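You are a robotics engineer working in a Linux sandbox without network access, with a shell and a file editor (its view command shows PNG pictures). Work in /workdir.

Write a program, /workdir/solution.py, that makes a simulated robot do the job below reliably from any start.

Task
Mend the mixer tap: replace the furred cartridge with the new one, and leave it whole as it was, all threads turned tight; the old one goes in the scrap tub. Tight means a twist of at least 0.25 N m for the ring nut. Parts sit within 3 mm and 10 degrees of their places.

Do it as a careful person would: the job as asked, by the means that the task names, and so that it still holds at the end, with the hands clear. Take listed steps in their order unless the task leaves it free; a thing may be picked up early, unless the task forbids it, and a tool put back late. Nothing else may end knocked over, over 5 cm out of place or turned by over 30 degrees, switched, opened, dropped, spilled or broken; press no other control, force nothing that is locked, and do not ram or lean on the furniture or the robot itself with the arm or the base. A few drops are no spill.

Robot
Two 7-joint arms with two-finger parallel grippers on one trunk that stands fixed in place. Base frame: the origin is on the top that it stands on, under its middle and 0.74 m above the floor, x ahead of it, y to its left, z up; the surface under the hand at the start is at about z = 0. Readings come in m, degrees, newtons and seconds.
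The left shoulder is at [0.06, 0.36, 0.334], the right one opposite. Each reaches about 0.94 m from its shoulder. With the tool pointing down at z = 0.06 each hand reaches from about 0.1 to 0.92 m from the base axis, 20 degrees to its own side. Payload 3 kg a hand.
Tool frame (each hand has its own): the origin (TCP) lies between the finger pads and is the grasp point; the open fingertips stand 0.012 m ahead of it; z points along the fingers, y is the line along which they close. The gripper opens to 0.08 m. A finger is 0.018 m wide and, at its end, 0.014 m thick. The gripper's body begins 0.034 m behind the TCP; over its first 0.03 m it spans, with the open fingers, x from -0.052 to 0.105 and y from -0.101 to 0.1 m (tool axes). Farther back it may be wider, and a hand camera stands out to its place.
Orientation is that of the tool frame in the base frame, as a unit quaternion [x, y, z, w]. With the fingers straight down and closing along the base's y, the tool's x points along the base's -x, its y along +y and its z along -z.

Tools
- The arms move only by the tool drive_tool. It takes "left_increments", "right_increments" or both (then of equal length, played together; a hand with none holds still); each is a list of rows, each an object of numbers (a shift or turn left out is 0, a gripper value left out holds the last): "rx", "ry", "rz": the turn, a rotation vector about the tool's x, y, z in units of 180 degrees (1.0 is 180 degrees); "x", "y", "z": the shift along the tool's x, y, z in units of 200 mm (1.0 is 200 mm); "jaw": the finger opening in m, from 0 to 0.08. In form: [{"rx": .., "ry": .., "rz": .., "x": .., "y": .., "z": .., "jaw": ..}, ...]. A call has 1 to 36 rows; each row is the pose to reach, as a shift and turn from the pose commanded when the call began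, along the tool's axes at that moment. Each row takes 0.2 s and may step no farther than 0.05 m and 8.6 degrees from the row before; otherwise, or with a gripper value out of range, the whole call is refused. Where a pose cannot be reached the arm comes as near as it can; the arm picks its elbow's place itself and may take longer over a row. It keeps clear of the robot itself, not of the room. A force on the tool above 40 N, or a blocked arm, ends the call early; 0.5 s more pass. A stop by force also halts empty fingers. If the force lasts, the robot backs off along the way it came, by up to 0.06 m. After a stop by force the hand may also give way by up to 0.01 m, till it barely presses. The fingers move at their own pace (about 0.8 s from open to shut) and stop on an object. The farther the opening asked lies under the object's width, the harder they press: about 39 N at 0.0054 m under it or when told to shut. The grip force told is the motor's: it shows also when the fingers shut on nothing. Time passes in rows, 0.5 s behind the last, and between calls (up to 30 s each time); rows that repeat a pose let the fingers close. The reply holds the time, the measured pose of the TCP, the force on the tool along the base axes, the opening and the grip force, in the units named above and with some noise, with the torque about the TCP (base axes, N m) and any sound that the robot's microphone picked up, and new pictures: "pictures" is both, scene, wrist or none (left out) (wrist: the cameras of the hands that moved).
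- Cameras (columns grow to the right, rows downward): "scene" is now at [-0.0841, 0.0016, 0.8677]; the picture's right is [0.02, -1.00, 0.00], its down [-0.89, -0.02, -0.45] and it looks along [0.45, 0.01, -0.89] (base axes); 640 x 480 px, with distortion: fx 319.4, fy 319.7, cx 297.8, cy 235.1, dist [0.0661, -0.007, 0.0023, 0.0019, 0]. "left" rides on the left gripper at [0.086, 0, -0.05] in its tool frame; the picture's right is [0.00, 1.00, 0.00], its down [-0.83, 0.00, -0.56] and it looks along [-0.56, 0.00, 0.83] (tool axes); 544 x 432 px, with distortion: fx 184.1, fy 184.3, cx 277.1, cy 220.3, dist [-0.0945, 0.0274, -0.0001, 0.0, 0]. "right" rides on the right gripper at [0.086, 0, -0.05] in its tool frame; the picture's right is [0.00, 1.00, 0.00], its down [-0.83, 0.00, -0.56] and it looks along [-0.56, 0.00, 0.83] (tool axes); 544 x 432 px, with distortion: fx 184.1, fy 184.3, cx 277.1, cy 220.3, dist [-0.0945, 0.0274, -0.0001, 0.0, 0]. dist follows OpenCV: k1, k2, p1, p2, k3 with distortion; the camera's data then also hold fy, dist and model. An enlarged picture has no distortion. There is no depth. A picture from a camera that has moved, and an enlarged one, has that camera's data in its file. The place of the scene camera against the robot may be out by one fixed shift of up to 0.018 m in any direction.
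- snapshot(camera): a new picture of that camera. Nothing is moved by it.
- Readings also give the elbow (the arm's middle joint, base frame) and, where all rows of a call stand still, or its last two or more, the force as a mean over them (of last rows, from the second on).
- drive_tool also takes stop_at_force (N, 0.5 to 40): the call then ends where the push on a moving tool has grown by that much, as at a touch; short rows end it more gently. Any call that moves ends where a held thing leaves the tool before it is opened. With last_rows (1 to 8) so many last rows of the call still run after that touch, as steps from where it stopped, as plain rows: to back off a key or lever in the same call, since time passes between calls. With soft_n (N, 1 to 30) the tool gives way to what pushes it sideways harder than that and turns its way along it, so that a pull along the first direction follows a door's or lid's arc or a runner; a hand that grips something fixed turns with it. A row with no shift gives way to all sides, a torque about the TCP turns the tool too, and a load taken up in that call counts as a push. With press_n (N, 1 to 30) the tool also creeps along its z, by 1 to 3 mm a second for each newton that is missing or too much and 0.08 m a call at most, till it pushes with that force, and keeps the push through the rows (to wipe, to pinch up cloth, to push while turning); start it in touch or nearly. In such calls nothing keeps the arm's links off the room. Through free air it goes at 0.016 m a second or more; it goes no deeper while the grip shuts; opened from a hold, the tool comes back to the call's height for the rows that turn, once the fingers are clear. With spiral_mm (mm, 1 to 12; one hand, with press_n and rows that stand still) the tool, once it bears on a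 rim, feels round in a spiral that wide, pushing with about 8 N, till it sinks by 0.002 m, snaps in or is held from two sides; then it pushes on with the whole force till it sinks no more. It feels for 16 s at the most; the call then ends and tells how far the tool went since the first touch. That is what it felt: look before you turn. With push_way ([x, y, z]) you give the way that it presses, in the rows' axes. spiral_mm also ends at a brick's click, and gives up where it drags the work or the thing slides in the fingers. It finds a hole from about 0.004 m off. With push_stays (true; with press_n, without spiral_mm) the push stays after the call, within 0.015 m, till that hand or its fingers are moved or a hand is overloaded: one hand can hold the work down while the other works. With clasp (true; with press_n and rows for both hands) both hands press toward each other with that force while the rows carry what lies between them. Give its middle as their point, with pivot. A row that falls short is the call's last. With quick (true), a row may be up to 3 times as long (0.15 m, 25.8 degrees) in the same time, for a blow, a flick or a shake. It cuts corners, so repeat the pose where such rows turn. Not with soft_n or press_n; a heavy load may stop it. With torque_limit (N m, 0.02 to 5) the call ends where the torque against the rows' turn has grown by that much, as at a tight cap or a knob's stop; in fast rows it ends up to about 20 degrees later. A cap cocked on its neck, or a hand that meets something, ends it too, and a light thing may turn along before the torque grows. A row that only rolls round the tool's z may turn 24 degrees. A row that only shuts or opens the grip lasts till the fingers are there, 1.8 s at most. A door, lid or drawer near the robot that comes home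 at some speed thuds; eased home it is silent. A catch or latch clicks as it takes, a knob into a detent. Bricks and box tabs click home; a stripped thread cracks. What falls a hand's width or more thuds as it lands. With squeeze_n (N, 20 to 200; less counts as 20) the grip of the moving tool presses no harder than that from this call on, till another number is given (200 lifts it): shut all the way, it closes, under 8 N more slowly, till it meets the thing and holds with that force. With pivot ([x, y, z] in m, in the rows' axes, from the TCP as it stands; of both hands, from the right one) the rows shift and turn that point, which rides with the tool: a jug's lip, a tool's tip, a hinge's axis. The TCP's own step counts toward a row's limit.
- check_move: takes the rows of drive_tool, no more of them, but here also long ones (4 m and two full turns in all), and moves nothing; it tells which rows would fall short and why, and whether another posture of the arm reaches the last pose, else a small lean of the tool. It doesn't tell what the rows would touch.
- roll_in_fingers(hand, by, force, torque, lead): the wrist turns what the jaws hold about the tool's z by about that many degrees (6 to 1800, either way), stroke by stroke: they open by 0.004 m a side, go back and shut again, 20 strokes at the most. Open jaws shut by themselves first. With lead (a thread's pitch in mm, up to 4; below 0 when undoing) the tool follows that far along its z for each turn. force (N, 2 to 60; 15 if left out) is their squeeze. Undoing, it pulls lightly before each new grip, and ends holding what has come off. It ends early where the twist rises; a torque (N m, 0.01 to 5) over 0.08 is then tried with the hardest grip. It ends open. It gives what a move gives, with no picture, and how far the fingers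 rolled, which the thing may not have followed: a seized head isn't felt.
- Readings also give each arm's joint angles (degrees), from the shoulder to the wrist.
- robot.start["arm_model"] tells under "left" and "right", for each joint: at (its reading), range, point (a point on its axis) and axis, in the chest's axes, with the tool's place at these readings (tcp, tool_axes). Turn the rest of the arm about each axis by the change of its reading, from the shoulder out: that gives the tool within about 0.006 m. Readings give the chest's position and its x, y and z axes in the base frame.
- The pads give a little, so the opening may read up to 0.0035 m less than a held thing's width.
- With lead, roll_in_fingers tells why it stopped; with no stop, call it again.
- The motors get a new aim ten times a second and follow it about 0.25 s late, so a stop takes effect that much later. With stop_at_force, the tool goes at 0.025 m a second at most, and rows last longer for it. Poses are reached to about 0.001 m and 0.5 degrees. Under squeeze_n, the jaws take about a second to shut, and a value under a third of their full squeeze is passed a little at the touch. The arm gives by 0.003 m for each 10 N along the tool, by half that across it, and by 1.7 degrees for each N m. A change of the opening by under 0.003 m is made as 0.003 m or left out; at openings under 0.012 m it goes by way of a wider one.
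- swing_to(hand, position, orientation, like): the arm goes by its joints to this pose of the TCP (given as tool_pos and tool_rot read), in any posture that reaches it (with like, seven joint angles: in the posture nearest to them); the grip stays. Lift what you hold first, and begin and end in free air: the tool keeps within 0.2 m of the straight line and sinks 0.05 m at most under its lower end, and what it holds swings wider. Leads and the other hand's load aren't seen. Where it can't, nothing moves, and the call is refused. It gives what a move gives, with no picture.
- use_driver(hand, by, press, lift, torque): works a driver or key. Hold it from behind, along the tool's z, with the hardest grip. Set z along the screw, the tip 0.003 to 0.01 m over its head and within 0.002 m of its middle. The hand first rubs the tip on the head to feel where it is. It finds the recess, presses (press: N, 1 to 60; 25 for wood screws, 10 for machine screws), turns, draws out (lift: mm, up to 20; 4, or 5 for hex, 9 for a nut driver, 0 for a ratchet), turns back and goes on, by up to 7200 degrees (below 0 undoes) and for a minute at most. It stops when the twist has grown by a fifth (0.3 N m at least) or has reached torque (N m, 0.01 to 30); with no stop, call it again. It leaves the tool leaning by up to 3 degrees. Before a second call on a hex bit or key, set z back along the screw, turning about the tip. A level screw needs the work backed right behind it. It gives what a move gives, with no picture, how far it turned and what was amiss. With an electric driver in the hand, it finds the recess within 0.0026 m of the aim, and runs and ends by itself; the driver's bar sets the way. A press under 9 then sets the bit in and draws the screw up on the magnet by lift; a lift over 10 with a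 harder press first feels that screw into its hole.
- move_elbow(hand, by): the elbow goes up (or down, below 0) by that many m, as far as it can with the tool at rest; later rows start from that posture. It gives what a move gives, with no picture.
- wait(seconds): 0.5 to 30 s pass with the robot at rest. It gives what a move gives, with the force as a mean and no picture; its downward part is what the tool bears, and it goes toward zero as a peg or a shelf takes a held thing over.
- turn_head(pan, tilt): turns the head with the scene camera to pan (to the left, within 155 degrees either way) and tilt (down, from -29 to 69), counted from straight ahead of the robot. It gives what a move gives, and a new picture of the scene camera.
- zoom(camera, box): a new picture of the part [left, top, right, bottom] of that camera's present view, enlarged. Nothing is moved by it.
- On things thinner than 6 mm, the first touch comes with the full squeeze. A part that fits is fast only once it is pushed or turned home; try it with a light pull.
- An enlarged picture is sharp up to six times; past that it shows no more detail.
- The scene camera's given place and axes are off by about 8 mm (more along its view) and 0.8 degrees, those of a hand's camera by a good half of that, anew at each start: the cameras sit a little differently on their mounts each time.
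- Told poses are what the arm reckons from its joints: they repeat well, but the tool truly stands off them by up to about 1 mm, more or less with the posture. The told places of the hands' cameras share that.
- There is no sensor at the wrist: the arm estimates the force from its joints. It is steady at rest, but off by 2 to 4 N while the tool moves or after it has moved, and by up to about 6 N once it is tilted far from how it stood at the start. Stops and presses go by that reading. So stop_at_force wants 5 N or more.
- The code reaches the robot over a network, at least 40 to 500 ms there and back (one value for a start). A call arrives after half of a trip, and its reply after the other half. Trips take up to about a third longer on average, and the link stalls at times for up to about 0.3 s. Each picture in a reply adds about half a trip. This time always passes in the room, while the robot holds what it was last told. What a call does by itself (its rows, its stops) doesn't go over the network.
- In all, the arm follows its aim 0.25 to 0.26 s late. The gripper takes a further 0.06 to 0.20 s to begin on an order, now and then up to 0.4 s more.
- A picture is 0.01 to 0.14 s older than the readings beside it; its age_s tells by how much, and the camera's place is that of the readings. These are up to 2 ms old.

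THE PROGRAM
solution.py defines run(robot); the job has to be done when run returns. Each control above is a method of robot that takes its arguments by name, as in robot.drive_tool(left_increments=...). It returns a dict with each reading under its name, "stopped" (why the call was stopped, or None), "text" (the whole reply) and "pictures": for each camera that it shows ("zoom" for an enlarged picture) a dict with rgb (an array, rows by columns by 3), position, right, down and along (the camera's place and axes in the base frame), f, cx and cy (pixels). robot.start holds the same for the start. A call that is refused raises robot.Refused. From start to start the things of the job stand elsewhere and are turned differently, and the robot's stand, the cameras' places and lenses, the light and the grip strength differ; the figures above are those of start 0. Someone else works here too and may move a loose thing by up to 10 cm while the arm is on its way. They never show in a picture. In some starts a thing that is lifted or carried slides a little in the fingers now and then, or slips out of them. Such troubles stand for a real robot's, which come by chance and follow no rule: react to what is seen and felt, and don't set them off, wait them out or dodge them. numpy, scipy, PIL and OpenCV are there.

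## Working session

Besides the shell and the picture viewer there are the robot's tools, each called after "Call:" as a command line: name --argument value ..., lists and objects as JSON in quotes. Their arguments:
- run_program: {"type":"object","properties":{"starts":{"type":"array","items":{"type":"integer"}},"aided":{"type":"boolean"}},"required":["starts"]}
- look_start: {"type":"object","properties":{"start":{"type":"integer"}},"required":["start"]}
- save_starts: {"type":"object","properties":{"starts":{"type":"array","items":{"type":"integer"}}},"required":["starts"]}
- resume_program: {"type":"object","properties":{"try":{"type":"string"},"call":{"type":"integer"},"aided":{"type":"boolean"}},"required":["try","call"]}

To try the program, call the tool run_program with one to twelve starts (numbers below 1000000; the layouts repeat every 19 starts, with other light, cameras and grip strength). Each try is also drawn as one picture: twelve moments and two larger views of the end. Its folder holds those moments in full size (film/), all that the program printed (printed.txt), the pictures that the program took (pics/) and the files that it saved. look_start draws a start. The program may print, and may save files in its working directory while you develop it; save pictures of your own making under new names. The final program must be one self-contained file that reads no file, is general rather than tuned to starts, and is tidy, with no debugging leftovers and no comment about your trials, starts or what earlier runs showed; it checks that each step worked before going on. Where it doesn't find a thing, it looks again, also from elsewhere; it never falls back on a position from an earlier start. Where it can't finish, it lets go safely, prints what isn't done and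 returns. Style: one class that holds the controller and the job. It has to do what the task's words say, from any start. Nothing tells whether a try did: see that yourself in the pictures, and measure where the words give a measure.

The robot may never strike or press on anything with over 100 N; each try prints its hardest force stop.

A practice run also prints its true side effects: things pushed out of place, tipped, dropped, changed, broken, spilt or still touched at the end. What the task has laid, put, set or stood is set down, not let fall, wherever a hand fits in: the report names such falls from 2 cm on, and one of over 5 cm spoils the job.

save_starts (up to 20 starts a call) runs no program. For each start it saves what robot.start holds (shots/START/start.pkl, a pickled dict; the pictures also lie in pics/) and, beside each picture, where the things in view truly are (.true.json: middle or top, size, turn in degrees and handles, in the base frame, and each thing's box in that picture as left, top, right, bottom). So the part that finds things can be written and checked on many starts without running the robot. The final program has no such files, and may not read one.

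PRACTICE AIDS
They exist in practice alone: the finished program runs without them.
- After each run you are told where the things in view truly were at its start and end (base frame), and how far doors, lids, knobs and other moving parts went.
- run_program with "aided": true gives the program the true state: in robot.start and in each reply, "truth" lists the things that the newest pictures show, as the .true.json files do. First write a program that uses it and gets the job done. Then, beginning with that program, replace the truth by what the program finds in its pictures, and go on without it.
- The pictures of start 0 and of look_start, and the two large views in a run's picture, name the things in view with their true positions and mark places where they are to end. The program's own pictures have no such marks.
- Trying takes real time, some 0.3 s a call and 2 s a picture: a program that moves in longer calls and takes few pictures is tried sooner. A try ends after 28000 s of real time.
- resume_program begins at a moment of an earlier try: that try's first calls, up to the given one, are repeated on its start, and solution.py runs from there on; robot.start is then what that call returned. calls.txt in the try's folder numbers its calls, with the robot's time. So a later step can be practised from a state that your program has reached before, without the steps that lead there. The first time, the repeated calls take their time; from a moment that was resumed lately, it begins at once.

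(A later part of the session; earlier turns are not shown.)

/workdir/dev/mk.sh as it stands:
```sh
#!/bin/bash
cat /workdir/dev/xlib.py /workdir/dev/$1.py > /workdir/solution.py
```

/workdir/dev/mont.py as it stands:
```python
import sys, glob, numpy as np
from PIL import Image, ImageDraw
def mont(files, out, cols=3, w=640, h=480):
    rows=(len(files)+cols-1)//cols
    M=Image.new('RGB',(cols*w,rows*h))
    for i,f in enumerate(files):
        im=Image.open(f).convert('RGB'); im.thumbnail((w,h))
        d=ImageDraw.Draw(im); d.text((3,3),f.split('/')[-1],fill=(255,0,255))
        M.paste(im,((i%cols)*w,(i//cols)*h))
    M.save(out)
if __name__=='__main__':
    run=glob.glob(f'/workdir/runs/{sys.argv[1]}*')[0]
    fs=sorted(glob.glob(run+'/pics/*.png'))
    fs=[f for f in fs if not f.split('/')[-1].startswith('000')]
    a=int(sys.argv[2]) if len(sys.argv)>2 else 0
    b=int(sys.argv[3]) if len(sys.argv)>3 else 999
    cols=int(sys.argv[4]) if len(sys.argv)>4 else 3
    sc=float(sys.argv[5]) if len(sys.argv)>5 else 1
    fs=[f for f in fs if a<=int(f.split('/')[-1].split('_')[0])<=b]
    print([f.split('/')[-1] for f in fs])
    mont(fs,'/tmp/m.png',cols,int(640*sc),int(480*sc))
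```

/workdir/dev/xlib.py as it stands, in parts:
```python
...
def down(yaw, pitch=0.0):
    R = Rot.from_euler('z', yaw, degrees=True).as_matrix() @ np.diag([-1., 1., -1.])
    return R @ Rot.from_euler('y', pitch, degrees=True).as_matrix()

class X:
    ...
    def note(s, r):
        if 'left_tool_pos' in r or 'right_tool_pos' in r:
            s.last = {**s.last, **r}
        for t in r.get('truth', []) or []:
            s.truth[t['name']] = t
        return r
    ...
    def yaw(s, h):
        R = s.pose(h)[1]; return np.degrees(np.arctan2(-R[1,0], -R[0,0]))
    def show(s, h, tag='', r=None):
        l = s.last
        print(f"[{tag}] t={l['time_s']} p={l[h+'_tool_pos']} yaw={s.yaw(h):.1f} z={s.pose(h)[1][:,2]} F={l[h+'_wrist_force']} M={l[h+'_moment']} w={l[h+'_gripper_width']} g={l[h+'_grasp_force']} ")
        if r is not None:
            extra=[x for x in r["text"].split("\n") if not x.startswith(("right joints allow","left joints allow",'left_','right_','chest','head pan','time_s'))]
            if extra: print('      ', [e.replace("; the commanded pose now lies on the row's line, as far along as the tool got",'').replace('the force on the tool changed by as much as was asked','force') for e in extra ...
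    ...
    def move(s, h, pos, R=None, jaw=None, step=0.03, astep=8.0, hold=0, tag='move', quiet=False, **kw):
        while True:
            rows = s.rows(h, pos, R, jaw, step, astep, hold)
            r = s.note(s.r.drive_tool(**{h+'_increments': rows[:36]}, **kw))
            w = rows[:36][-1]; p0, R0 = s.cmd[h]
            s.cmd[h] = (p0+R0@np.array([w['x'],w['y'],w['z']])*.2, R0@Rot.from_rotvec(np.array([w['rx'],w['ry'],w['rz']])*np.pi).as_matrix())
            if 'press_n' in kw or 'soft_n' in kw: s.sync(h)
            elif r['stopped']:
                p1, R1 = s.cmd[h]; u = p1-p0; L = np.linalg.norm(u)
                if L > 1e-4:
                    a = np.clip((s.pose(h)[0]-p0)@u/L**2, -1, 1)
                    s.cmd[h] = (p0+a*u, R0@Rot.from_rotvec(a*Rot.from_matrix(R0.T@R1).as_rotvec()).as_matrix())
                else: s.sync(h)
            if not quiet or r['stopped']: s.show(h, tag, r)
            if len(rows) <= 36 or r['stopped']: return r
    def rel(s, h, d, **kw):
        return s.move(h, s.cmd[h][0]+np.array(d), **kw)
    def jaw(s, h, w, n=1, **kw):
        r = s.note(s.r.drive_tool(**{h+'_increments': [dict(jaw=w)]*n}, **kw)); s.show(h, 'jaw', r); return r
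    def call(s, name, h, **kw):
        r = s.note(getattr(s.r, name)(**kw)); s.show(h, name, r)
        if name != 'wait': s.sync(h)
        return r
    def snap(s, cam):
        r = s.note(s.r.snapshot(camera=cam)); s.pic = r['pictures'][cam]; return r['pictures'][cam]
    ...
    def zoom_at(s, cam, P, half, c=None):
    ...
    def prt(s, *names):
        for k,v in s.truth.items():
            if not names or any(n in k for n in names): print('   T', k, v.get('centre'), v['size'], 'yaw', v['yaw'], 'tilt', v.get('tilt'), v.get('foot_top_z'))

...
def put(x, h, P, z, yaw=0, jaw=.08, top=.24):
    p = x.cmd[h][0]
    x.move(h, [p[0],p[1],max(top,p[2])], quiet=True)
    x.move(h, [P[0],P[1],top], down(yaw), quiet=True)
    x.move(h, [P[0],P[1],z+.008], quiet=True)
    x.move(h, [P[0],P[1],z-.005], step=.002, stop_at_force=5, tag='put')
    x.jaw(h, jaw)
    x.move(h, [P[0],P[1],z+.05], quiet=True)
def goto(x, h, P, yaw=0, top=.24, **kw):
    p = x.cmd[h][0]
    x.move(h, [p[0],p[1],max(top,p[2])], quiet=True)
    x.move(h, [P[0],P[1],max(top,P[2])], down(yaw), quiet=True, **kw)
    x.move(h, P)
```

```bash
cd /workdir; tail -2 runs/009*/calls.txt; cat > dev/e8.py <<'EOF'
def run(robot):
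    x = X(robot); h='right'
    T = np.array([.305,.2,0])
    x.cmd[h]=(x.cmd[h][0], down(-90))
    x.move(h, T+[0,0,.215], step=.01)
    x.move(h, T+[0,0,.215], down(0))
    x.zoom_at(h, T+[0,0,.185], 0.05); x.prt('nut')
    put(x,h,[.40,-0.03],.015,jaw=.08)
    x.zoom_at(h,[.40,-0.03,.01],.04); x.prt('nut')
    goto(x,h,T+[0,0,.21], jaw=.06)
    x.zoom_at(h, T+[0,0,.14], 0.035)
    x.move(h, T+[0,0,.153], jaw=.06)
    x.zoom_at(h, T+[0,0,.135], 0.035)
    x.jaw(h, 0.0, n=3)
    for i in range(6): x.rel(h, [0,0,.002], step=.001, hold=2)
    x.move(h, T+[0,0,.19], step=.004)
    x.zoom_at(h, T+[0,0,.15], 0.045); x.prt('furred')
    x.move(h, T+[0,0,.24], step=.01)
    x.snap(h); x.prt('furred')
    put(x,h,[.294,-0.166],.062,jaw=.05)
    x.snap(h); x.prt('furred')
    goto(x,h,T+[0,0,.20], jaw=.08)
    x.zoom_at(h, T+[0,0,.125], 0.03)
    x.move(h, T+[.05,0,.20])
    x.zoom_at(h, T+[0,0,.125], 0.03)
    x.move(h, T+[0,0,.20], down(90))
    x.zoom_at(h, T+[0,0,.125], 0.03)
    x.move(h, T+[0,0,.20], down(170))
    x.zoom_at(h, T+[0,0,.125], 0.03)
EOF
dev/mk.sh e8
```

```text
101 229.6 s snapshot
102 229.8 s zoom
```

Call:
resume_program --try "009_start0" --call 102 --aided true

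```text
start 0: the program ran to its end; ended at 283 s after 44 calls; force stops 1, the hardest at 71 N; side effects: mx furred was dropped, not set down; picture: runs/010_start0/film.png
truly, at the start (base frame, m): new cartridge middle [0.297, 0.049, 0.04], turned -61.0 degrees; dome cover middle [0.305, 0.2, 0.135], turned -90.0 degrees; mixer handle middle [0.268, 0.2, 0.174], turned -90.0 degrees; scrap tub top [0.294, -0.166, 0.004], turned -54.0 degrees; leaflet middle [0.561, 0.079, 0.133], turned -74.0 degrees
truly, at the end (base frame, m): new cartridge middle [0.297, 0.049, 0.04], turned -61.0 degrees; hot stop ring middle [0.45, -0.14, 0.005], turned -90.0 degrees; stem adapter middle [0.451, -0.22, 0.008], turned -90.0 degrees; ring nut middle [0.2, -0.021, 0.024], turned 89.0 degrees; dome cover middle [0.219, 0.003, 0.017], turned -90.0 degrees; mixer handle middle [0.364, -0.31, 0.018], turned -90.0 degrees; furred cartridge middle [0.055, -0.051, 0.04], turned -95.0 degrees; scrap tub top [0.294, -0.166, 0.004], turned -54.0 degrees; leaflet middle [0.561, 0.079, 0.133], turned -74.0 degrees
5, -3.4, -3.3] M=[-0.07, 0.25, -0.12] w=0.0236 g=38.8 
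       ['stops so far: 1, the hardest at 71 N']
[move] t=262.8 p=[0.3052, 0.2008, 0.192] yaw=-43.3 z=[-0.0041  0.0059 -1.    ] F=[-1.9, -2.5, -2.7] M=[0.09, 0.16, -0.17] w=0.0236 g=39.3 
       ['stops so far: 1, the hardest at 71 N']
   T furred cartridge [0.304, 0.201, 0.171] [0.035, 0.037, 0.079] yaw -91.0 tilt 1 [0.131, 0.211]
[move] t=264.7 p=[0.3063, 0.2003, 0.243] yaw=-43.3 z=[ 0.0018  0.01   -0.9999] F=[1.1, -0.8, -1.4] M=[0.19, 0.05, -0.15] w=0.0236 g=39.0 
       ['stops so far: 1, the hardest at 71 N']
   T furred cartridge [0.306, 0.201, 0.222] [0.035, 0.037, 0.079] yaw -91.0 tilt 1 [0.182, 0.262]
[put] t=270.9 p=[0.0548, -0.0509, 0.2342] yaw=-43.4 z=[ 0.0037  0.0093 -0.9999] F=[0.2, -1.7, 0.3] M=[0.27, 0.05, -0.09] w=0.0236 g=38.6 
       ["right hand out of reach, approached as far as the arm can: row 2 (row 2: the arm would meet the robot's body; short by 0.003 m and 0.0 degrees)", 'stops so far: 1, the hardest at 71 N']
[jaw] t=272.2 p=[0.0548, -0.0509, 0.2342] yaw=-43.4 z=[ 0.0037  0.0093 -0.9999] F=[0.3, -1.6, 0.7] M=[0.26, 0.05, -0.1] w=0.0496 g=0.0 
       ['heard: thud', 'stops so far: 1, the hardest at 71 N']
   T furred cartridge [0.055, -0.051, 0.04] [0.035, 0.037, 0.079] yaw -95.0 tilt 0 [0.0, 0.079]
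[move] t=279.5 p=[0.3021, 0.1934, 0.3793] yaw=-43.4 z=[-0.0008  0.0089 -1.    ] F=[-1.1, -0.9, 1.4] M=[0.12, -0.17, -0.07] w=0.0796 g=0.2 
       ['stops so far: 1, the hardest at 71 N']
[move] t=280.6 p=[0.3148, 0.1807, 0.3787] yaw=-43.9 z=[-0.0037  0.0123 -0.9999] F=[-0.4, 0.2, 0.1] M=[0.02, -0.18, -0.07] w=0.0796 g=0.0 
       ['right hand out of reach, approached as far as the arm can: row 1 (row 1: joint 7 at its end (1 is at the shoulder); short by 0.007 m and 0.0 degrees)', 'stops so far: 1, the hardest at 71 N']
[move] t=281.7 p=[0.3149, 0.1804, 0.3783] yaw=-43.9 z=[-0.0026  0.0097 -1.    ] F=[0.1, -0.1, 0.5] M=[0.05, -0.03, -0.1] w=0.0796 g=0.1 
       ['right hand out of reach, approached as far as the arm can: row 1 (row 1: joint 7 at its end (1 is at the shoulder); short by 0.004 m and 8.0 degrees)', 'stops so far: 1, the hardest at 71 N']
[move] t=282.8 p=[0.3149, 0.1804, 0.3783] yaw=-43.9 z=[-0.0026  0.0097 -1.    ] F=[0.0, 0.0, 0.5] M=[0.02, -0.06, -0.11] w=0.0796 g=0.0 
       ['right hand out of reach, approached as far as the arm can: row 1 (row 1: joint 7 at its end (1 is at the shoulder); short by 0.0 m and 8.0 degrees)', 'stops so far: 1, the hardest at 71 N']
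```

```bash
cd /workdir; R=$(ls -d runs/* | tail -1); echo $R; cat $R/printed.txt | head -14; ls $R/pics/*.png | tail -12
```

```text
runs/010_start0
[move] t=232.0 p=[0.3046, 0.1994, 0.2153] yaw=-89.8 z=[-0.      0.0028 -1.    ] F=[0.6, -0.3, -2.3] M=[0.19, -0.07, -0.18] w=0.0484 g=38.1 
[move] t=234.2 p=[0.3048, 0.1996, 0.2151] yaw=-43.3 z=[ 0.0007  0.0019 -1.    ] F=[0.7, -0.4, -1.0] M=[0.14, 0.08, -0.17] w=0.0484 g=37.7 
       ['right hand out of reach, approached as far as the arm can: row 7 (row 7: joint 7 at its end (1 is at the shoulder); short by 0.0 m and 6.0 degrees)']
   T ring nut [0.307, 0.199, 0.208] [0.049, 0.049, 0.014] yaw 45.0 tilt 0 [0.201, 0.216]
[move] t=240.2 p=[0.2179, -0.0294, 0.0455] yaw=-43.4 z=[ 0.0018  0.01   -0.9999] F=[0.4, -0.6, 2.2] M=[0.23, -0.1, -0.15] w=0.0484 g=38.1 
       ['stops so far: 1, the hardest at 71 N', 'stopped in row 8 (right hand): the force on the tool passed its limit at 71 N (the readings are from after the stop); the commanded pose is now the measured one']
[put] t=241.3 p=[0.2179, -0.0295, 0.0455] yaw=-43.4 z=[ 0.0018  0.01   -0.9999] F=[0.0, -0.9, 1.0] M=[0.17, -0.19, -0.2] w=0.0484 g=38.5 
       ['stops so far: 1, the hardest at 71 N', 'stopped in row 3 (right hand): force']
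[jaw] t=242.4 p=[0.2179, -0.0295, 0.0454] yaw=-43.4 z=[ 0.0018  0.01   -0.9999] F=[-0.6, -1.1, -0.1] M=[0.2, -0.2, -0.19] w=0.08 g=0.0 
       ['stops so far: 1, the hardest at 71 N']
   T ring nut [0.2, -0.021, 0.024] [0.049, 0.049, 0.014] yaw 89.0 tilt 55 [-0.006, 0.055]
[move] t=248.7 p=[0.306, 0.2015, 0.2132] yaw=-43.4 z=[ 0.0026  0.0119 -0.9999] F=[0.0, -0.3, 1.4] M=[0.18, -0.04, -0.03] w=0.06 g=0.2 
       ['stops so far: 1, the hardest at 71 N']
[move] t=249.9 p=[0.306, 0.2017, 0.1556] yaw=-43.4 z=[ 0.0037  0.0093 -0.9999] F=[1.7, -1.0, 0.3] M=[0.06, 0.27, -0.02] w=0.06 g=0.2 
runs/010_start0/pics/132_zoom.png
runs/010_start0/pics/135_zoom.png
runs/010_start0/pics/143_zoom.png
runs/010_start0/pics/147_zoom.png
runs/010_start0/pics/149_zoom.png
runs/010_start0/pics/159_zoom.png
runs/010_start0/pics/161_right.png
runs/010_start0/pics/169_right.png
runs/010_start0/pics/173_zoom.png
runs/010_start0/pics/175_zoom.png
runs/010_start0/pics/177_zoom.png
runs/010_start0/pics/179_zoom.png
```

```bash
cd /workdir; python3 - <<'EOF'
s=open('dev/xlib.py').read()
s=s.replace("""            if not quiet or r['stopped']: s.show(h, tag, r)
""","""            if not quiet or r['stopped']: s.show(h, tag, r)
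            if 'out of reach' in r['text'] or 'passed its limit' in r['text']:
                s.show(h, 'ABORT', r); raise SystemExit
""")
s=s.replace("""    def rel(s, h, d""","""    def turn(s, h, by, astep=20):
        n = int(np.ceil(abs(by)/astep))
        r = s.note(s.r.drive_tool(**{h+'_increments': [dict(rz=-by*(i+1)/n/180) for i in range(n)]}))
        s.cmd[h] = (s.cmd[h][0], s.cmd[h][1]@Rot.from_euler('z', -by, degrees=True).as_matrix())
        s.show(h, 'turn', r)
    def rel(s, h, d""")
open('dev/xlib.py','w').write(s)
s=open('dev/e8.py').read()
s=s.replace("x.move(h, T+[0,0,.215], down(0))","x.turn(h,-135); x.turn(h,-135)")
open('dev/e8.py','w').write(s)
EOF
dev/mk.sh e8
```

```text
(no output)
```

Call:
resume_program --try "009_start0" --call 102 --aided true

```text
start 0: the program ran to its end; ended at 292 s after 45 calls; force stops 0; side effects: none; picture: runs/011_start0/film.png
truly, at the start (base frame, m): new cartridge middle [0.297, 0.049, 0.04], turned -61.0 degrees; dome cover middle [0.305, 0.2, 0.135], turned -90.0 degrees; mixer handle middle [0.268, 0.2, 0.174], turned -90.0 degrees; scrap tub top [0.294, -0.166, 0.004], turned -54.0 degrees; leaflet middle [0.561, 0.079, 0.133], turned -74.0 degrees
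truly, at the end (base frame, m): new cartridge middle [0.297, 0.049, 0.04], turned -61.0 degrees; hot stop ring middle [0.45, -0.14, 0.005], turned -90.0 degrees; stem adapter middle [0.451, -0.22, 0.008], turned -90.0 degrees; ring nut middle [0.401, -0.028, 0.007], turned 89.0 degrees; dome cover middle [0.22, 0.0, 0.017], turned -90.0 degrees; mixer handle middle [0.364, -0.31, 0.018], turned -90.0 degrees; furred cartridge middle [0.293, -0.165, 0.044], turned -90.0 degrees; scrap tub top [0.294, -0.166, 0.004], turned -54.0 degrees; leaflet middle [0.561, 0.079, 0.133], turned -74.0 degrees; scrap tub middle [0.294, -0.166, 0.02], turned -54.0 degrees
 1.2] M=[0.01, 0.14, -0.17] w=0.06 g=0.0 
[move] t=253.0 p=[0.3045, 0.2003, 0.1543] yaw=0.1 z=[-0.004  0.004 -1.   ] F=[1.3, -0.7, 1.2] M=[0.24, -0.01, -0.13] w=0.06 g=0.1 
[jaw] t=254.9 p=[0.3047, 0.2001, 0.1537] yaw=0.1 z=[-0.004  0.004 -1.   ] F=[1.3, 0.3, 1.1] M=[0.14, 0.04, -0.12] w=0.0238 g=38.7 
[move] t=256.4 p=[0.3047, 0.1999, 0.1558] yaw=0.1 z=[-0.004  0.004 -1.   ] F=[0.9, -0.6, -0.6] M=[0.13, 0.02, -0.05] w=0.0238 g=39.2 
[move] t=257.8 p=[0.3045, 0.1999, 0.1577] yaw=0.1 z=[-0.004  0.004 -1.   ] F=[0.9, -1.0, -1.3] M=[0.19, 0.07, -0.15] w=0.0238 g=38.9 
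[move] t=259.3 p=[0.3044, 0.1999, 0.1594] yaw=0.1 z=[-0.004  0.004 -1.   ] F=[1.1, -1.0, -1.8] M=[0.15, 0.09, -0.16] w=0.0238 g=38.7 
[move] t=260.7 p=[0.3045, 0.2, 0.1613] yaw=0.1 z=[-0.004  0.004 -1.   ] F=[1.4, -1.4, -0.9] M=[0.27, 0.05, -0.22] w=0.0238 g=39.4 
[move] t=262.2 p=[0.3046, 0.1997, 0.1634] yaw=0.1 z=[-0.004  0.004 -1.   ] F=[1.8, -1.3, -0.5] M=[0.34, 0.09, -0.29] w=0.0238 g=38.6 
[move] t=263.6 p=[0.3048, 0.2, 0.1656] yaw=0.1 z=[-0.004  0.004 -1.   ] F=[1.7, -0.8, -0.9] M=[0.32, 0.02, -0.13] w=0.0238 g=39.1 
[move] t=265.7 p=[0.3044, 0.2, 0.1913] yaw=0.1 z=[-0.004  0.004 -1.   ] F=[0.7, -0.9, -1.1] M=[0.21, 0.06, -0.11] w=0.0238 g=39.0 
   T furred cartridge [0.303, 0.2, 0.173] [0.035, 0.037, 0.079] yaw -90.0 tilt 0 [0.133, 0.212]
[move] t=267.6 p=[0.3047, 0.1996, 0.2401] yaw=0.1 z=[-0.004  0.004 -1.   ] F=[0.3, -0.6, -0.4] M=[0.17, -0.12, -0.18] w=0.0238 g=39.2 
   T furred cartridge [0.304, 0.2, 0.222] [0.035, 0.037, 0.079] yaw -90.0 tilt 0 [0.182, 0.261]
[put] t=275.6 p=[0.2949, -0.1652, 0.0625] yaw=0.0 z=[-0.002  0.004 -1.   ] F=[1.3, -0.3, 2.2] M=[0.14, 0.12, -0.08] w=0.0238 g=39.1 
       ['stopped in row 6 (right hand): force']
[jaw] t=276.9 p=[0.2949, -0.1652, 0.0625] yaw=0.0 z=[-0.002  0.004 -1.   ] F=[1.6, -0.6, 1.7] M=[0.12, 0.13, -0.12] w=0.0498 g=0.0 
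   T furred cartridge [0.293, -0.165, 0.044] [0.035, 0.037, 0.079] yaw -90.0 tilt 0 [0.004, 0.083]
[move] t=284.1 p=[0.3047, 0.1999, 0.201] yaw=0.1 z=[-0.002  0.004 -1.   ] F=[0.9, -1.7, 2.4] M=[0.32, 0.09, -0.06] w=0.08 g=0.1 
[move] t=285.4 p=[0.3547, 0.1996, 0.201] yaw=0.2 z=[-0.006  0.004 -1.   ] F=[0.5, -0.8, 0.1] M=[0.14, -0.02, -0.22] w=0.08 g=0.1 
[move] t=288.7 p=[0.3049, 0.1999, 0.2009] yaw=90.2 z=[-0.0014  0.0071 -1.    ] F=[2.2, -0.4, 0.5] M=[0.23, 0.23, -0.05] w=0.08 g=0.0 
[move] t=291.6 p=[0.3051, 0.1998, 0.2012] yaw=170.4 z=[-0.0056  0.0045 -1.    ] F=[1.3, -0.7, 0.0] M=[0.12, 0.14, -0.17] w=0.08 g=0.0
```

```bash
cd /workdir; R=$(ls -d runs/* | tail -1); echo $R; cat $R/printed.txt | head -14; python3 dev/mont.py $(basename $R) 133 999 4 0.85
```

```text
runs/011_start0
[move] t=232.0 p=[0.3046, 0.1994, 0.2153] yaw=-89.8 z=[-0.      0.0028 -1.    ] F=[0.6, -0.3, -2.3] M=[0.19, -0.07, -0.18] w=0.0484 g=38.1 
[turn] t=234.2 p=[0.3044, 0.1999, 0.215] yaw=135.6 z=[ 0.0004  0.0063 -1.    ] F=[1.2, -0.1, -0.8] M=[0.12, 0.11, -0.18] w=0.0484 g=37.7 
[turn] t=236.4 p=[0.305, 0.2002, 0.2158] yaw=0.6 z=[ 0.004  0.002 -1.   ] F=[0.9, 0.2, -0.5] M=[0.15, 0.04, -0.09] w=0.0484 g=38.3 
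   T ring nut [0.306, 0.2, 0.208] [0.049, 0.049, 0.014] yaw 89.0 tilt 0 [0.201, 0.216]
[put] t=244.2 p=[0.4005, -0.0288, 0.0146] yaw=-0.0 z=[ 0.004  0.002 -1.   ] F=[0.6, -0.7, -0.2] M=[0.14, -0.09, 0.01] w=0.0484 g=38.3 
       ['stopped in row 7 (right hand): force']
[jaw] t=245.3 p=[0.4005, -0.0288, 0.0145] yaw=-0.0 z=[ 0.004  0.002 -1.   ] F=[0.4, -1.1, -1.1] M=[0.19, -0.13, 0.0] w=0.08 g=0.0 
   T ring nut [0.401, -0.028, 0.007] [0.049, 0.049, 0.014] yaw 89.0 tilt 0 [0.0, 0.015]
[move] t=251.8 p=[0.3047, 0.2002, 0.211] yaw=0.2 z=[-0.004  0.004 -1.   ] F=[2.5, 0.2, 1.2] M=[0.01, 0.14, -0.17] w=0.06 g=0.0 
[move] t=253.0 p=[0.3045, 0.2003, 0.1543] yaw=0.1 z=[-0.004  0.004 -1.   ] F=[1.3, -0.7, 1.2] M=[0.24, -0.01, -0.13] w=0.06 g=0.1 
[jaw] t=254.9 p=[0.3047, 0.2001, 0.1537] yaw=0.1 z=[-0.004  0.004 -1.   ] F=[1.3, 0.3, 1.1] M=[0.14, 0.04, -0.12] w=0.0238 g=38.7 
[move] t=256.4 p=[0.3047, 0.1999, 0.1558] yaw=0.1 z=[-0.004  0.004 -1.   ] F=[0.9, -0.6, -0.6] M=[0.13, 0.02, -0.05] w=0.0238 g=39.2 
[move] t=257.8 p=[0.3045, 0.1999, 0.1577] yaw=0.1 z=[-0.004  0.004 -1.   ] F=[0.9, -1.0, -1.3] M=[0.19, 0.07, -0.15] w=0.0238 g=38.9 
[move] t=259.3 p=[0.3044, 0.1999, 0.1594] yaw=0.1 z=[-0.004  0.004 -1.   ] F=[1.1, -1.0, -1.8] M=[0.15, 0.09, -0.16] w=0.0238 g=38.7 
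['139_zoom.png', '143_zoom.png', '145_zoom.png', '155_zoom.png', '157_right.png', '165_right.png', '169_zoom.png', '171_zoom.png', '174_zoom.png', '176_zoom.png']
```

View /tmp/m.png

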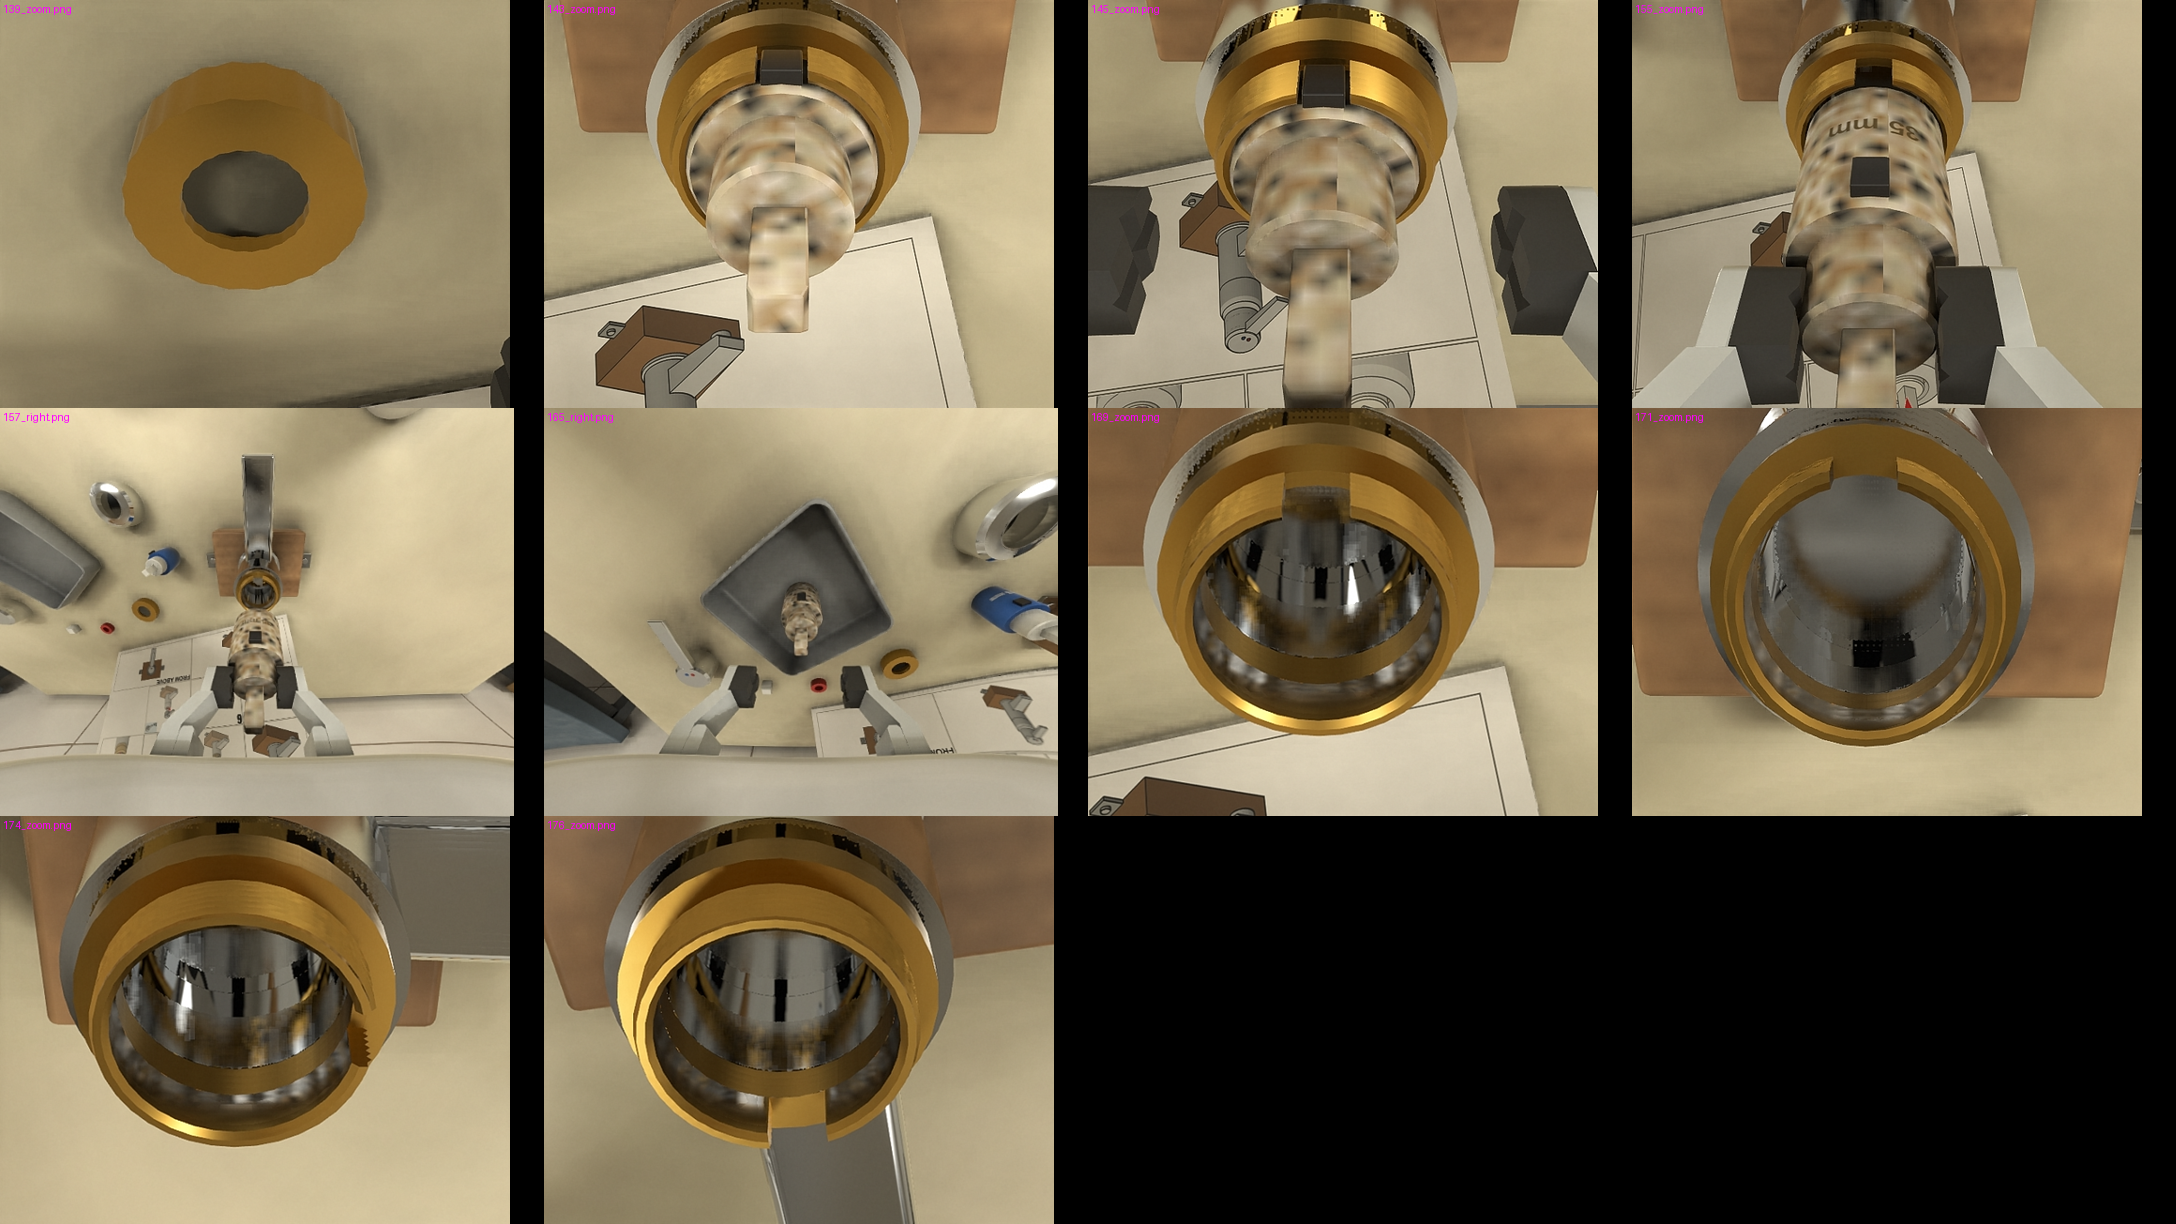

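```bash
cd /workdir; tail -1 runs/011*/calls.txt; cat > dev/e9.py <<'EOF'
def run(robot):
    x = X(robot); h='right'
    T = np.array([.305,.2,0])
    x.cmd[h]=(x.cmd[h][0], down(170))
    x.turn(h,-141)
    C = np.array([.297,.049,0]) - .0015*np.array([np.cos(np.radians(209)), np.sin(np.radians(209)),0])
    goto(x,h,C+[0,0,.11],yaw=29,jaw=.05)
    x.zoom_at(h, C+[0,0,.05], 0.04)
    x.move(h, C+[0,0,.058]); x.jaw(h,0,n=3)
    x.zoom_at(h, C+[0,0,.045], 0.04)
    goto(x,h,T+[0,0,.20],yaw=0)
    x.zoom_at(h, T+[0,0,.15], 0.045); x.prt('new')
    x.move(h, T+[0,0,.145], step=.003, stop_at_force=8)
    x.zoom_at(h, T+[0,0,.135], 0.035); x.prt('new')
    x.jaw(h,.05)
    N = np.array([.401,-.028,0])
    goto(x,h,N+[0,0,.015],yaw=0,jaw=.075)
    x.jaw(h,0,n=3)
    goto(x,h,T+[0,0,.19],yaw=0)
    x.zoom_at(h, T+[0,0,.17], 0.04); x.prt('nut')
    x.move(h, T+[0,0,.135], step=.003, stop_at_force=6)
    x.zoom_at(h, T+[0,0,.135], 0.035); x.prt('nut')
    for i in range(6):
        r=x.call('roll_in_fingers', h, hand=h, by=360, force=30, lead=1.5, torque=0.4)
        x.snap(h); x.prt('nut')
        if 'stopped' in r['text']: break
EOF
dev/mk.sh e9
```

```text
147 291.7 s zoom
```

Call:
resume_program --try "011_start0" --call 147 --aided true

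```text
start 0: the program ran to its end; ended at 434 s after 33 calls; force stops 0; side effects: none; picture: runs/012_start0/film.png
truly, at the start (base frame, m): new cartridge middle [0.297, 0.049, 0.04], turned -61.0 degrees; dome cover middle [0.305, 0.2, 0.135], turned -90.0 degrees; mixer handle middle [0.268, 0.2, 0.174], turned -90.0 degrees; scrap tub top [0.294, -0.166, 0.004], turned -54.0 degrees; leaflet middle [0.561, 0.079, 0.133], turned -74.0 degrees
truly, at the end (base frame, m): new cartridge middle [0.303, 0.2, 0.135], turned -90.0 degrees; hot stop ring middle [0.45, -0.14, 0.005], turned -90.0 degrees; stem adapter middle [0.451, -0.22, 0.008], turned -90.0 degrees; ring nut middle [0.305, 0.2, 0.134], turned 89.0 degrees; dome cover middle [0.22, 0.0, 0.017], turned -90.0 degrees; mixer handle middle [0.364, -0.31, 0.018], turned -90.0 degrees; furred cartridge middle [0.293, -0.165, 0.044], turned -90.0 degrees; scrap tub top [0.294, -0.166, 0.004], turned -54.0 degrees; leaflet middle [0.561, 0.079, 0.133], turned -74.0 degrees; scrap tub middle [0.294, -0.166, 0.02], turned -54.0 degrees
0.004  0.006 -1.   ] F=[1.9, -1.3, 1.4] M=[0.23, 0.13, -0.09] w=0.0238 g=39.0 
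   T new cartridge [0.303, 0.201, 0.182] [0.035, 0.037, 0.079] yaw -90.0 tilt 0 [0.143, 0.222]
[move] t=311.5 p=[0.3051, 0.2, 0.1521] yaw=0.3 z=[-0.004  0.006 -1.   ] F=[0.0, -0.8, 2.7] M=[0.02, -0.04, -0.16] w=0.0238 g=38.5 
       ['stopped in row 19 (right hand): force']
   T new cartridge [0.303, 0.2, 0.135] [0.035, 0.037, 0.079] yaw -90.0 tilt 0 [0.095, 0.174]
[jaw] t=313.0 p=[0.3051, 0.2, 0.1521] yaw=0.3 z=[-0.004  0.006 -1.   ] F=[0.1, -0.7, 2.0] M=[0.07, -0.06, -0.17] w=0.0498 g=0.1 
[move] t=319.0 p=[0.4006, -0.0268, 0.014] yaw=0.3 z=[-0.004 -0.002 -1.   ] F=[1.2, 0.3, 0.0] M=[0.02, 0.15, -0.2] w=0.0748 g=0.0 
[jaw] t=320.6 p=[0.4005, -0.027, 0.0141] yaw=0.3 z=[-0.002 -0.002 -1.   ] F=[1.2, 0.0, -0.1] M=[0.04, 0.15, -0.17] w=0.0484 g=39.2 
[move] t=326.4 p=[0.304, 0.2001, 0.1894] yaw=0.3 z=[-0.     0.002 -1.   ] F=[1.4, -0.6, 1.7] M=[0.05, 0.1, -0.05] w=0.0484 g=39.3 
   T ring nut [0.304, 0.2, 0.183] [0.049, 0.049, 0.014] yaw 89.0 tilt 0 [0.175, 0.19]
[move] t=330.8 p=[0.305, 0.1999, 0.1452] yaw=0.3 z=[-0.002 -0.    -1.   ] F=[2.2, -1.3, 2.4] M=[0.18, 0.3, -0.07] w=0.0484 g=39.0 
       ['stopped in row 18 (right hand): force']
   T ring nut [0.305, 0.2, 0.139] [0.049, 0.049, 0.014] yaw 88.0 tilt 0 [0.131, 0.146]
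[roll_in_fingers] t=359.9 p=[0.3041, 0.1994, 0.1437] yaw=0.2 z=[ 0.    -0.004 -1.   ] F=[2.1, -0.8, 0.8] M=[0.15, 0.19, -0.15] w=0.0736 g=0.1 
       ['fingers rolled: 360.0', 'strokes: 3']
   T ring nut [0.305, 0.2, 0.137] [0.049, 0.049, 0.014] yaw 88.0 tilt 0 [0.13, 0.144]
[roll_in_fingers] t=389.8 p=[0.3051, 0.1997, 0.1426] yaw=-0.3 z=[-0.002 -0.008 -1.   ] F=[2.4, -1.7, -0.7] M=[0.17, 0.22, -0.26] w=0.0736 g=0.0 
       ['fingers rolled: 360.0', 'strokes: 3']
   T ring nut [0.305, 0.2, 0.136] [0.049, 0.049, 0.014] yaw 88.0 tilt 0 [0.128, 0.143]
[roll_in_fingers] t=419.8 p=[0.3046, 0.1999, 0.1416] yaw=-0.7 z=[ 0.002 -0.006 -1.   ] F=[1.1, -0.7, 0.6] M=[0.15, 0.06, -0.16] w=0.0736 g=0.1 
       ['fingers rolled: 360.0', 'strokes: 3']
   T ring nut [0.305, 0.2, 0.134] [0.049, 0.049, 0.014] yaw 90.0 tilt 0 [0.127, 0.142]
[roll_in_fingers] t=433.9 p=[0.3043, 0.2001, 0.1414] yaw=-14.1 z=[-0.0022 -0.0017 -1.    ] F=[2.5, 0.1, -1.1] M=[-0.04, 0.24, -0.14] w=0.0736 g=0.1 
       ['fingers rolled: 1.0', 'strokes: 2', 'stopped: the twist at the wrist rose to the torque asked for']
   T ring nut [0.305, 0.2, 0.134] [0.049, 0.049, 0.014] yaw 89.0 tilt 0 [0.127, 0.142]
```

```bash
cd /workdir; R=$(ls -d runs/* | tail -1); echo $R; cat $R/printed.txt | head -8; python3 dev/mont.py $(basename $R) 178 999 4 0.7
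```

```text
runs/012_start0
[turn] t=294.1 p=[0.3049, 0.1996, 0.2019] yaw=29.0 z=[ 0.0009  0.0044 -1.    ] F=[0.4, -0.6, -0.2] M=[0.16, -0.06, -0.2] w=0.08 g=0.0 
[move] t=298.6 p=[0.2982, 0.0503, 0.109] yaw=29.3 z=[-0.0005  0.0019 -1.    ] F=[2.1, -0.5, 0.9] M=[0.06, 0.17, -0.21] w=0.0498 g=0.1 
[move] t=299.9 p=[0.2978, 0.0503, 0.0572] yaw=29.3 z=[-0.0005  0.0019 -1.    ] F=[0.5, -0.3, 1.3] M=[0.18, 0.07, -0.06] w=0.0498 g=0.0 
[jaw] t=301.6 p=[0.2979, 0.0502, 0.0574] yaw=29.3 z=[ 0.0014  0.0024 -1.    ] F=[0.6, 0.0, 1.1] M=[0.19, 0.08, -0.05] w=0.0238 g=39.0 
[move] t=306.8 p=[0.3044, 0.2003, 0.1999] yaw=0.3 z=[-0.004  0.006 -1.   ] F=[1.9, -1.3, 1.4] M=[0.23, 0.13, -0.09] w=0.0238 g=39.0 
   T new cartridge [0.303, 0.201, 0.182] [0.035, 0.037, 0.079] yaw -90.0 tilt 0 [0.143, 0.222]
[move] t=311.5 p=[0.3051, 0.2, 0.1521] yaw=0.3 z=[-0.004  0.006 -1.   ] F=[0.0, -0.8, 2.7] M=[0.02, -0.04, -0.16] w=0.0238 g=38.5 
       ['stopped in row 19 (right hand): force']
['178_zoom.png', '183_zoom.png', '186_zoom.png', '191_zoom.png', '193_zoom.png', '203_zoom.png', '205_zoom.png', '208_right.png', '211_right.png', '214_right.png', '216_right.png']
```

View /tmp/m.png

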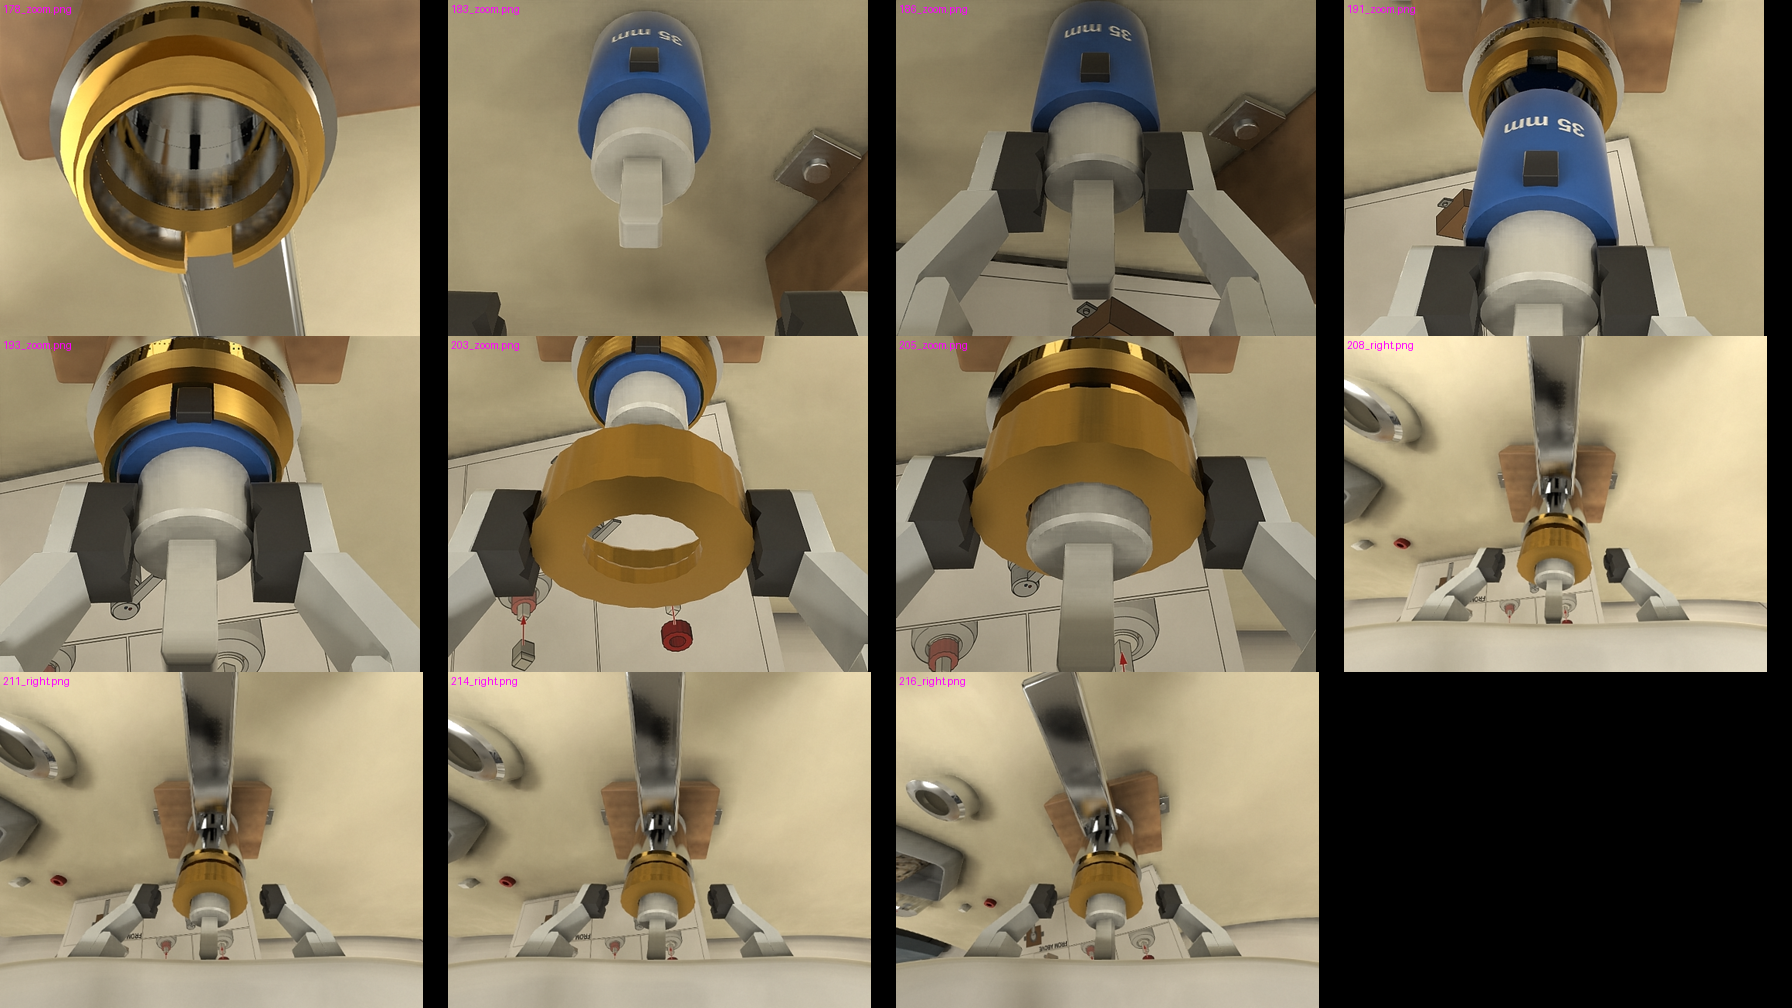

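```bash
cd /workdir; tail -1 runs/012*/calls.txt; cat > dev/e10.py <<'EOF'
def run(robot):
    x = X(robot); h='right'
    T = np.array([.305,.2,0])
    x.cmd[h]=(x.cmd[h][0], down(x.yaw(h)))
    x.move(h, T+[0,0,.142], down(10), hold=2)
    x.jaw(h,0,n=3)
    def cy():
        c=x.snap(h); r=c['right']; return np.degrees(np.arctan2(-r[0], r[1]))
    y0=cy()
    for i in range(1,15):
        x.move(h, None, down(10-0.3*i), hold=3, quiet=True)
        l=x.last; y=cy(); t=x.truth['ring nut']
        print(i, 'cmd', round(-.3*i,2), 'got', round(y-y0,2), l['right_moment'], l['right_wrist_force'], t['yaw'], [k for k in l['text'].split('\n') if 'heard' in k])
    x.jaw(h,.07)
    for tq in (0.8,1.2,2.0):
        x.call('roll_in_fingers', h, hand=h, by=60, force=30, lead=1.5, torque=tq); x.snap(h); x.prt('nut')
EOF
dev/mk.sh e10
```

```text
180 434.0 s snapshot
```

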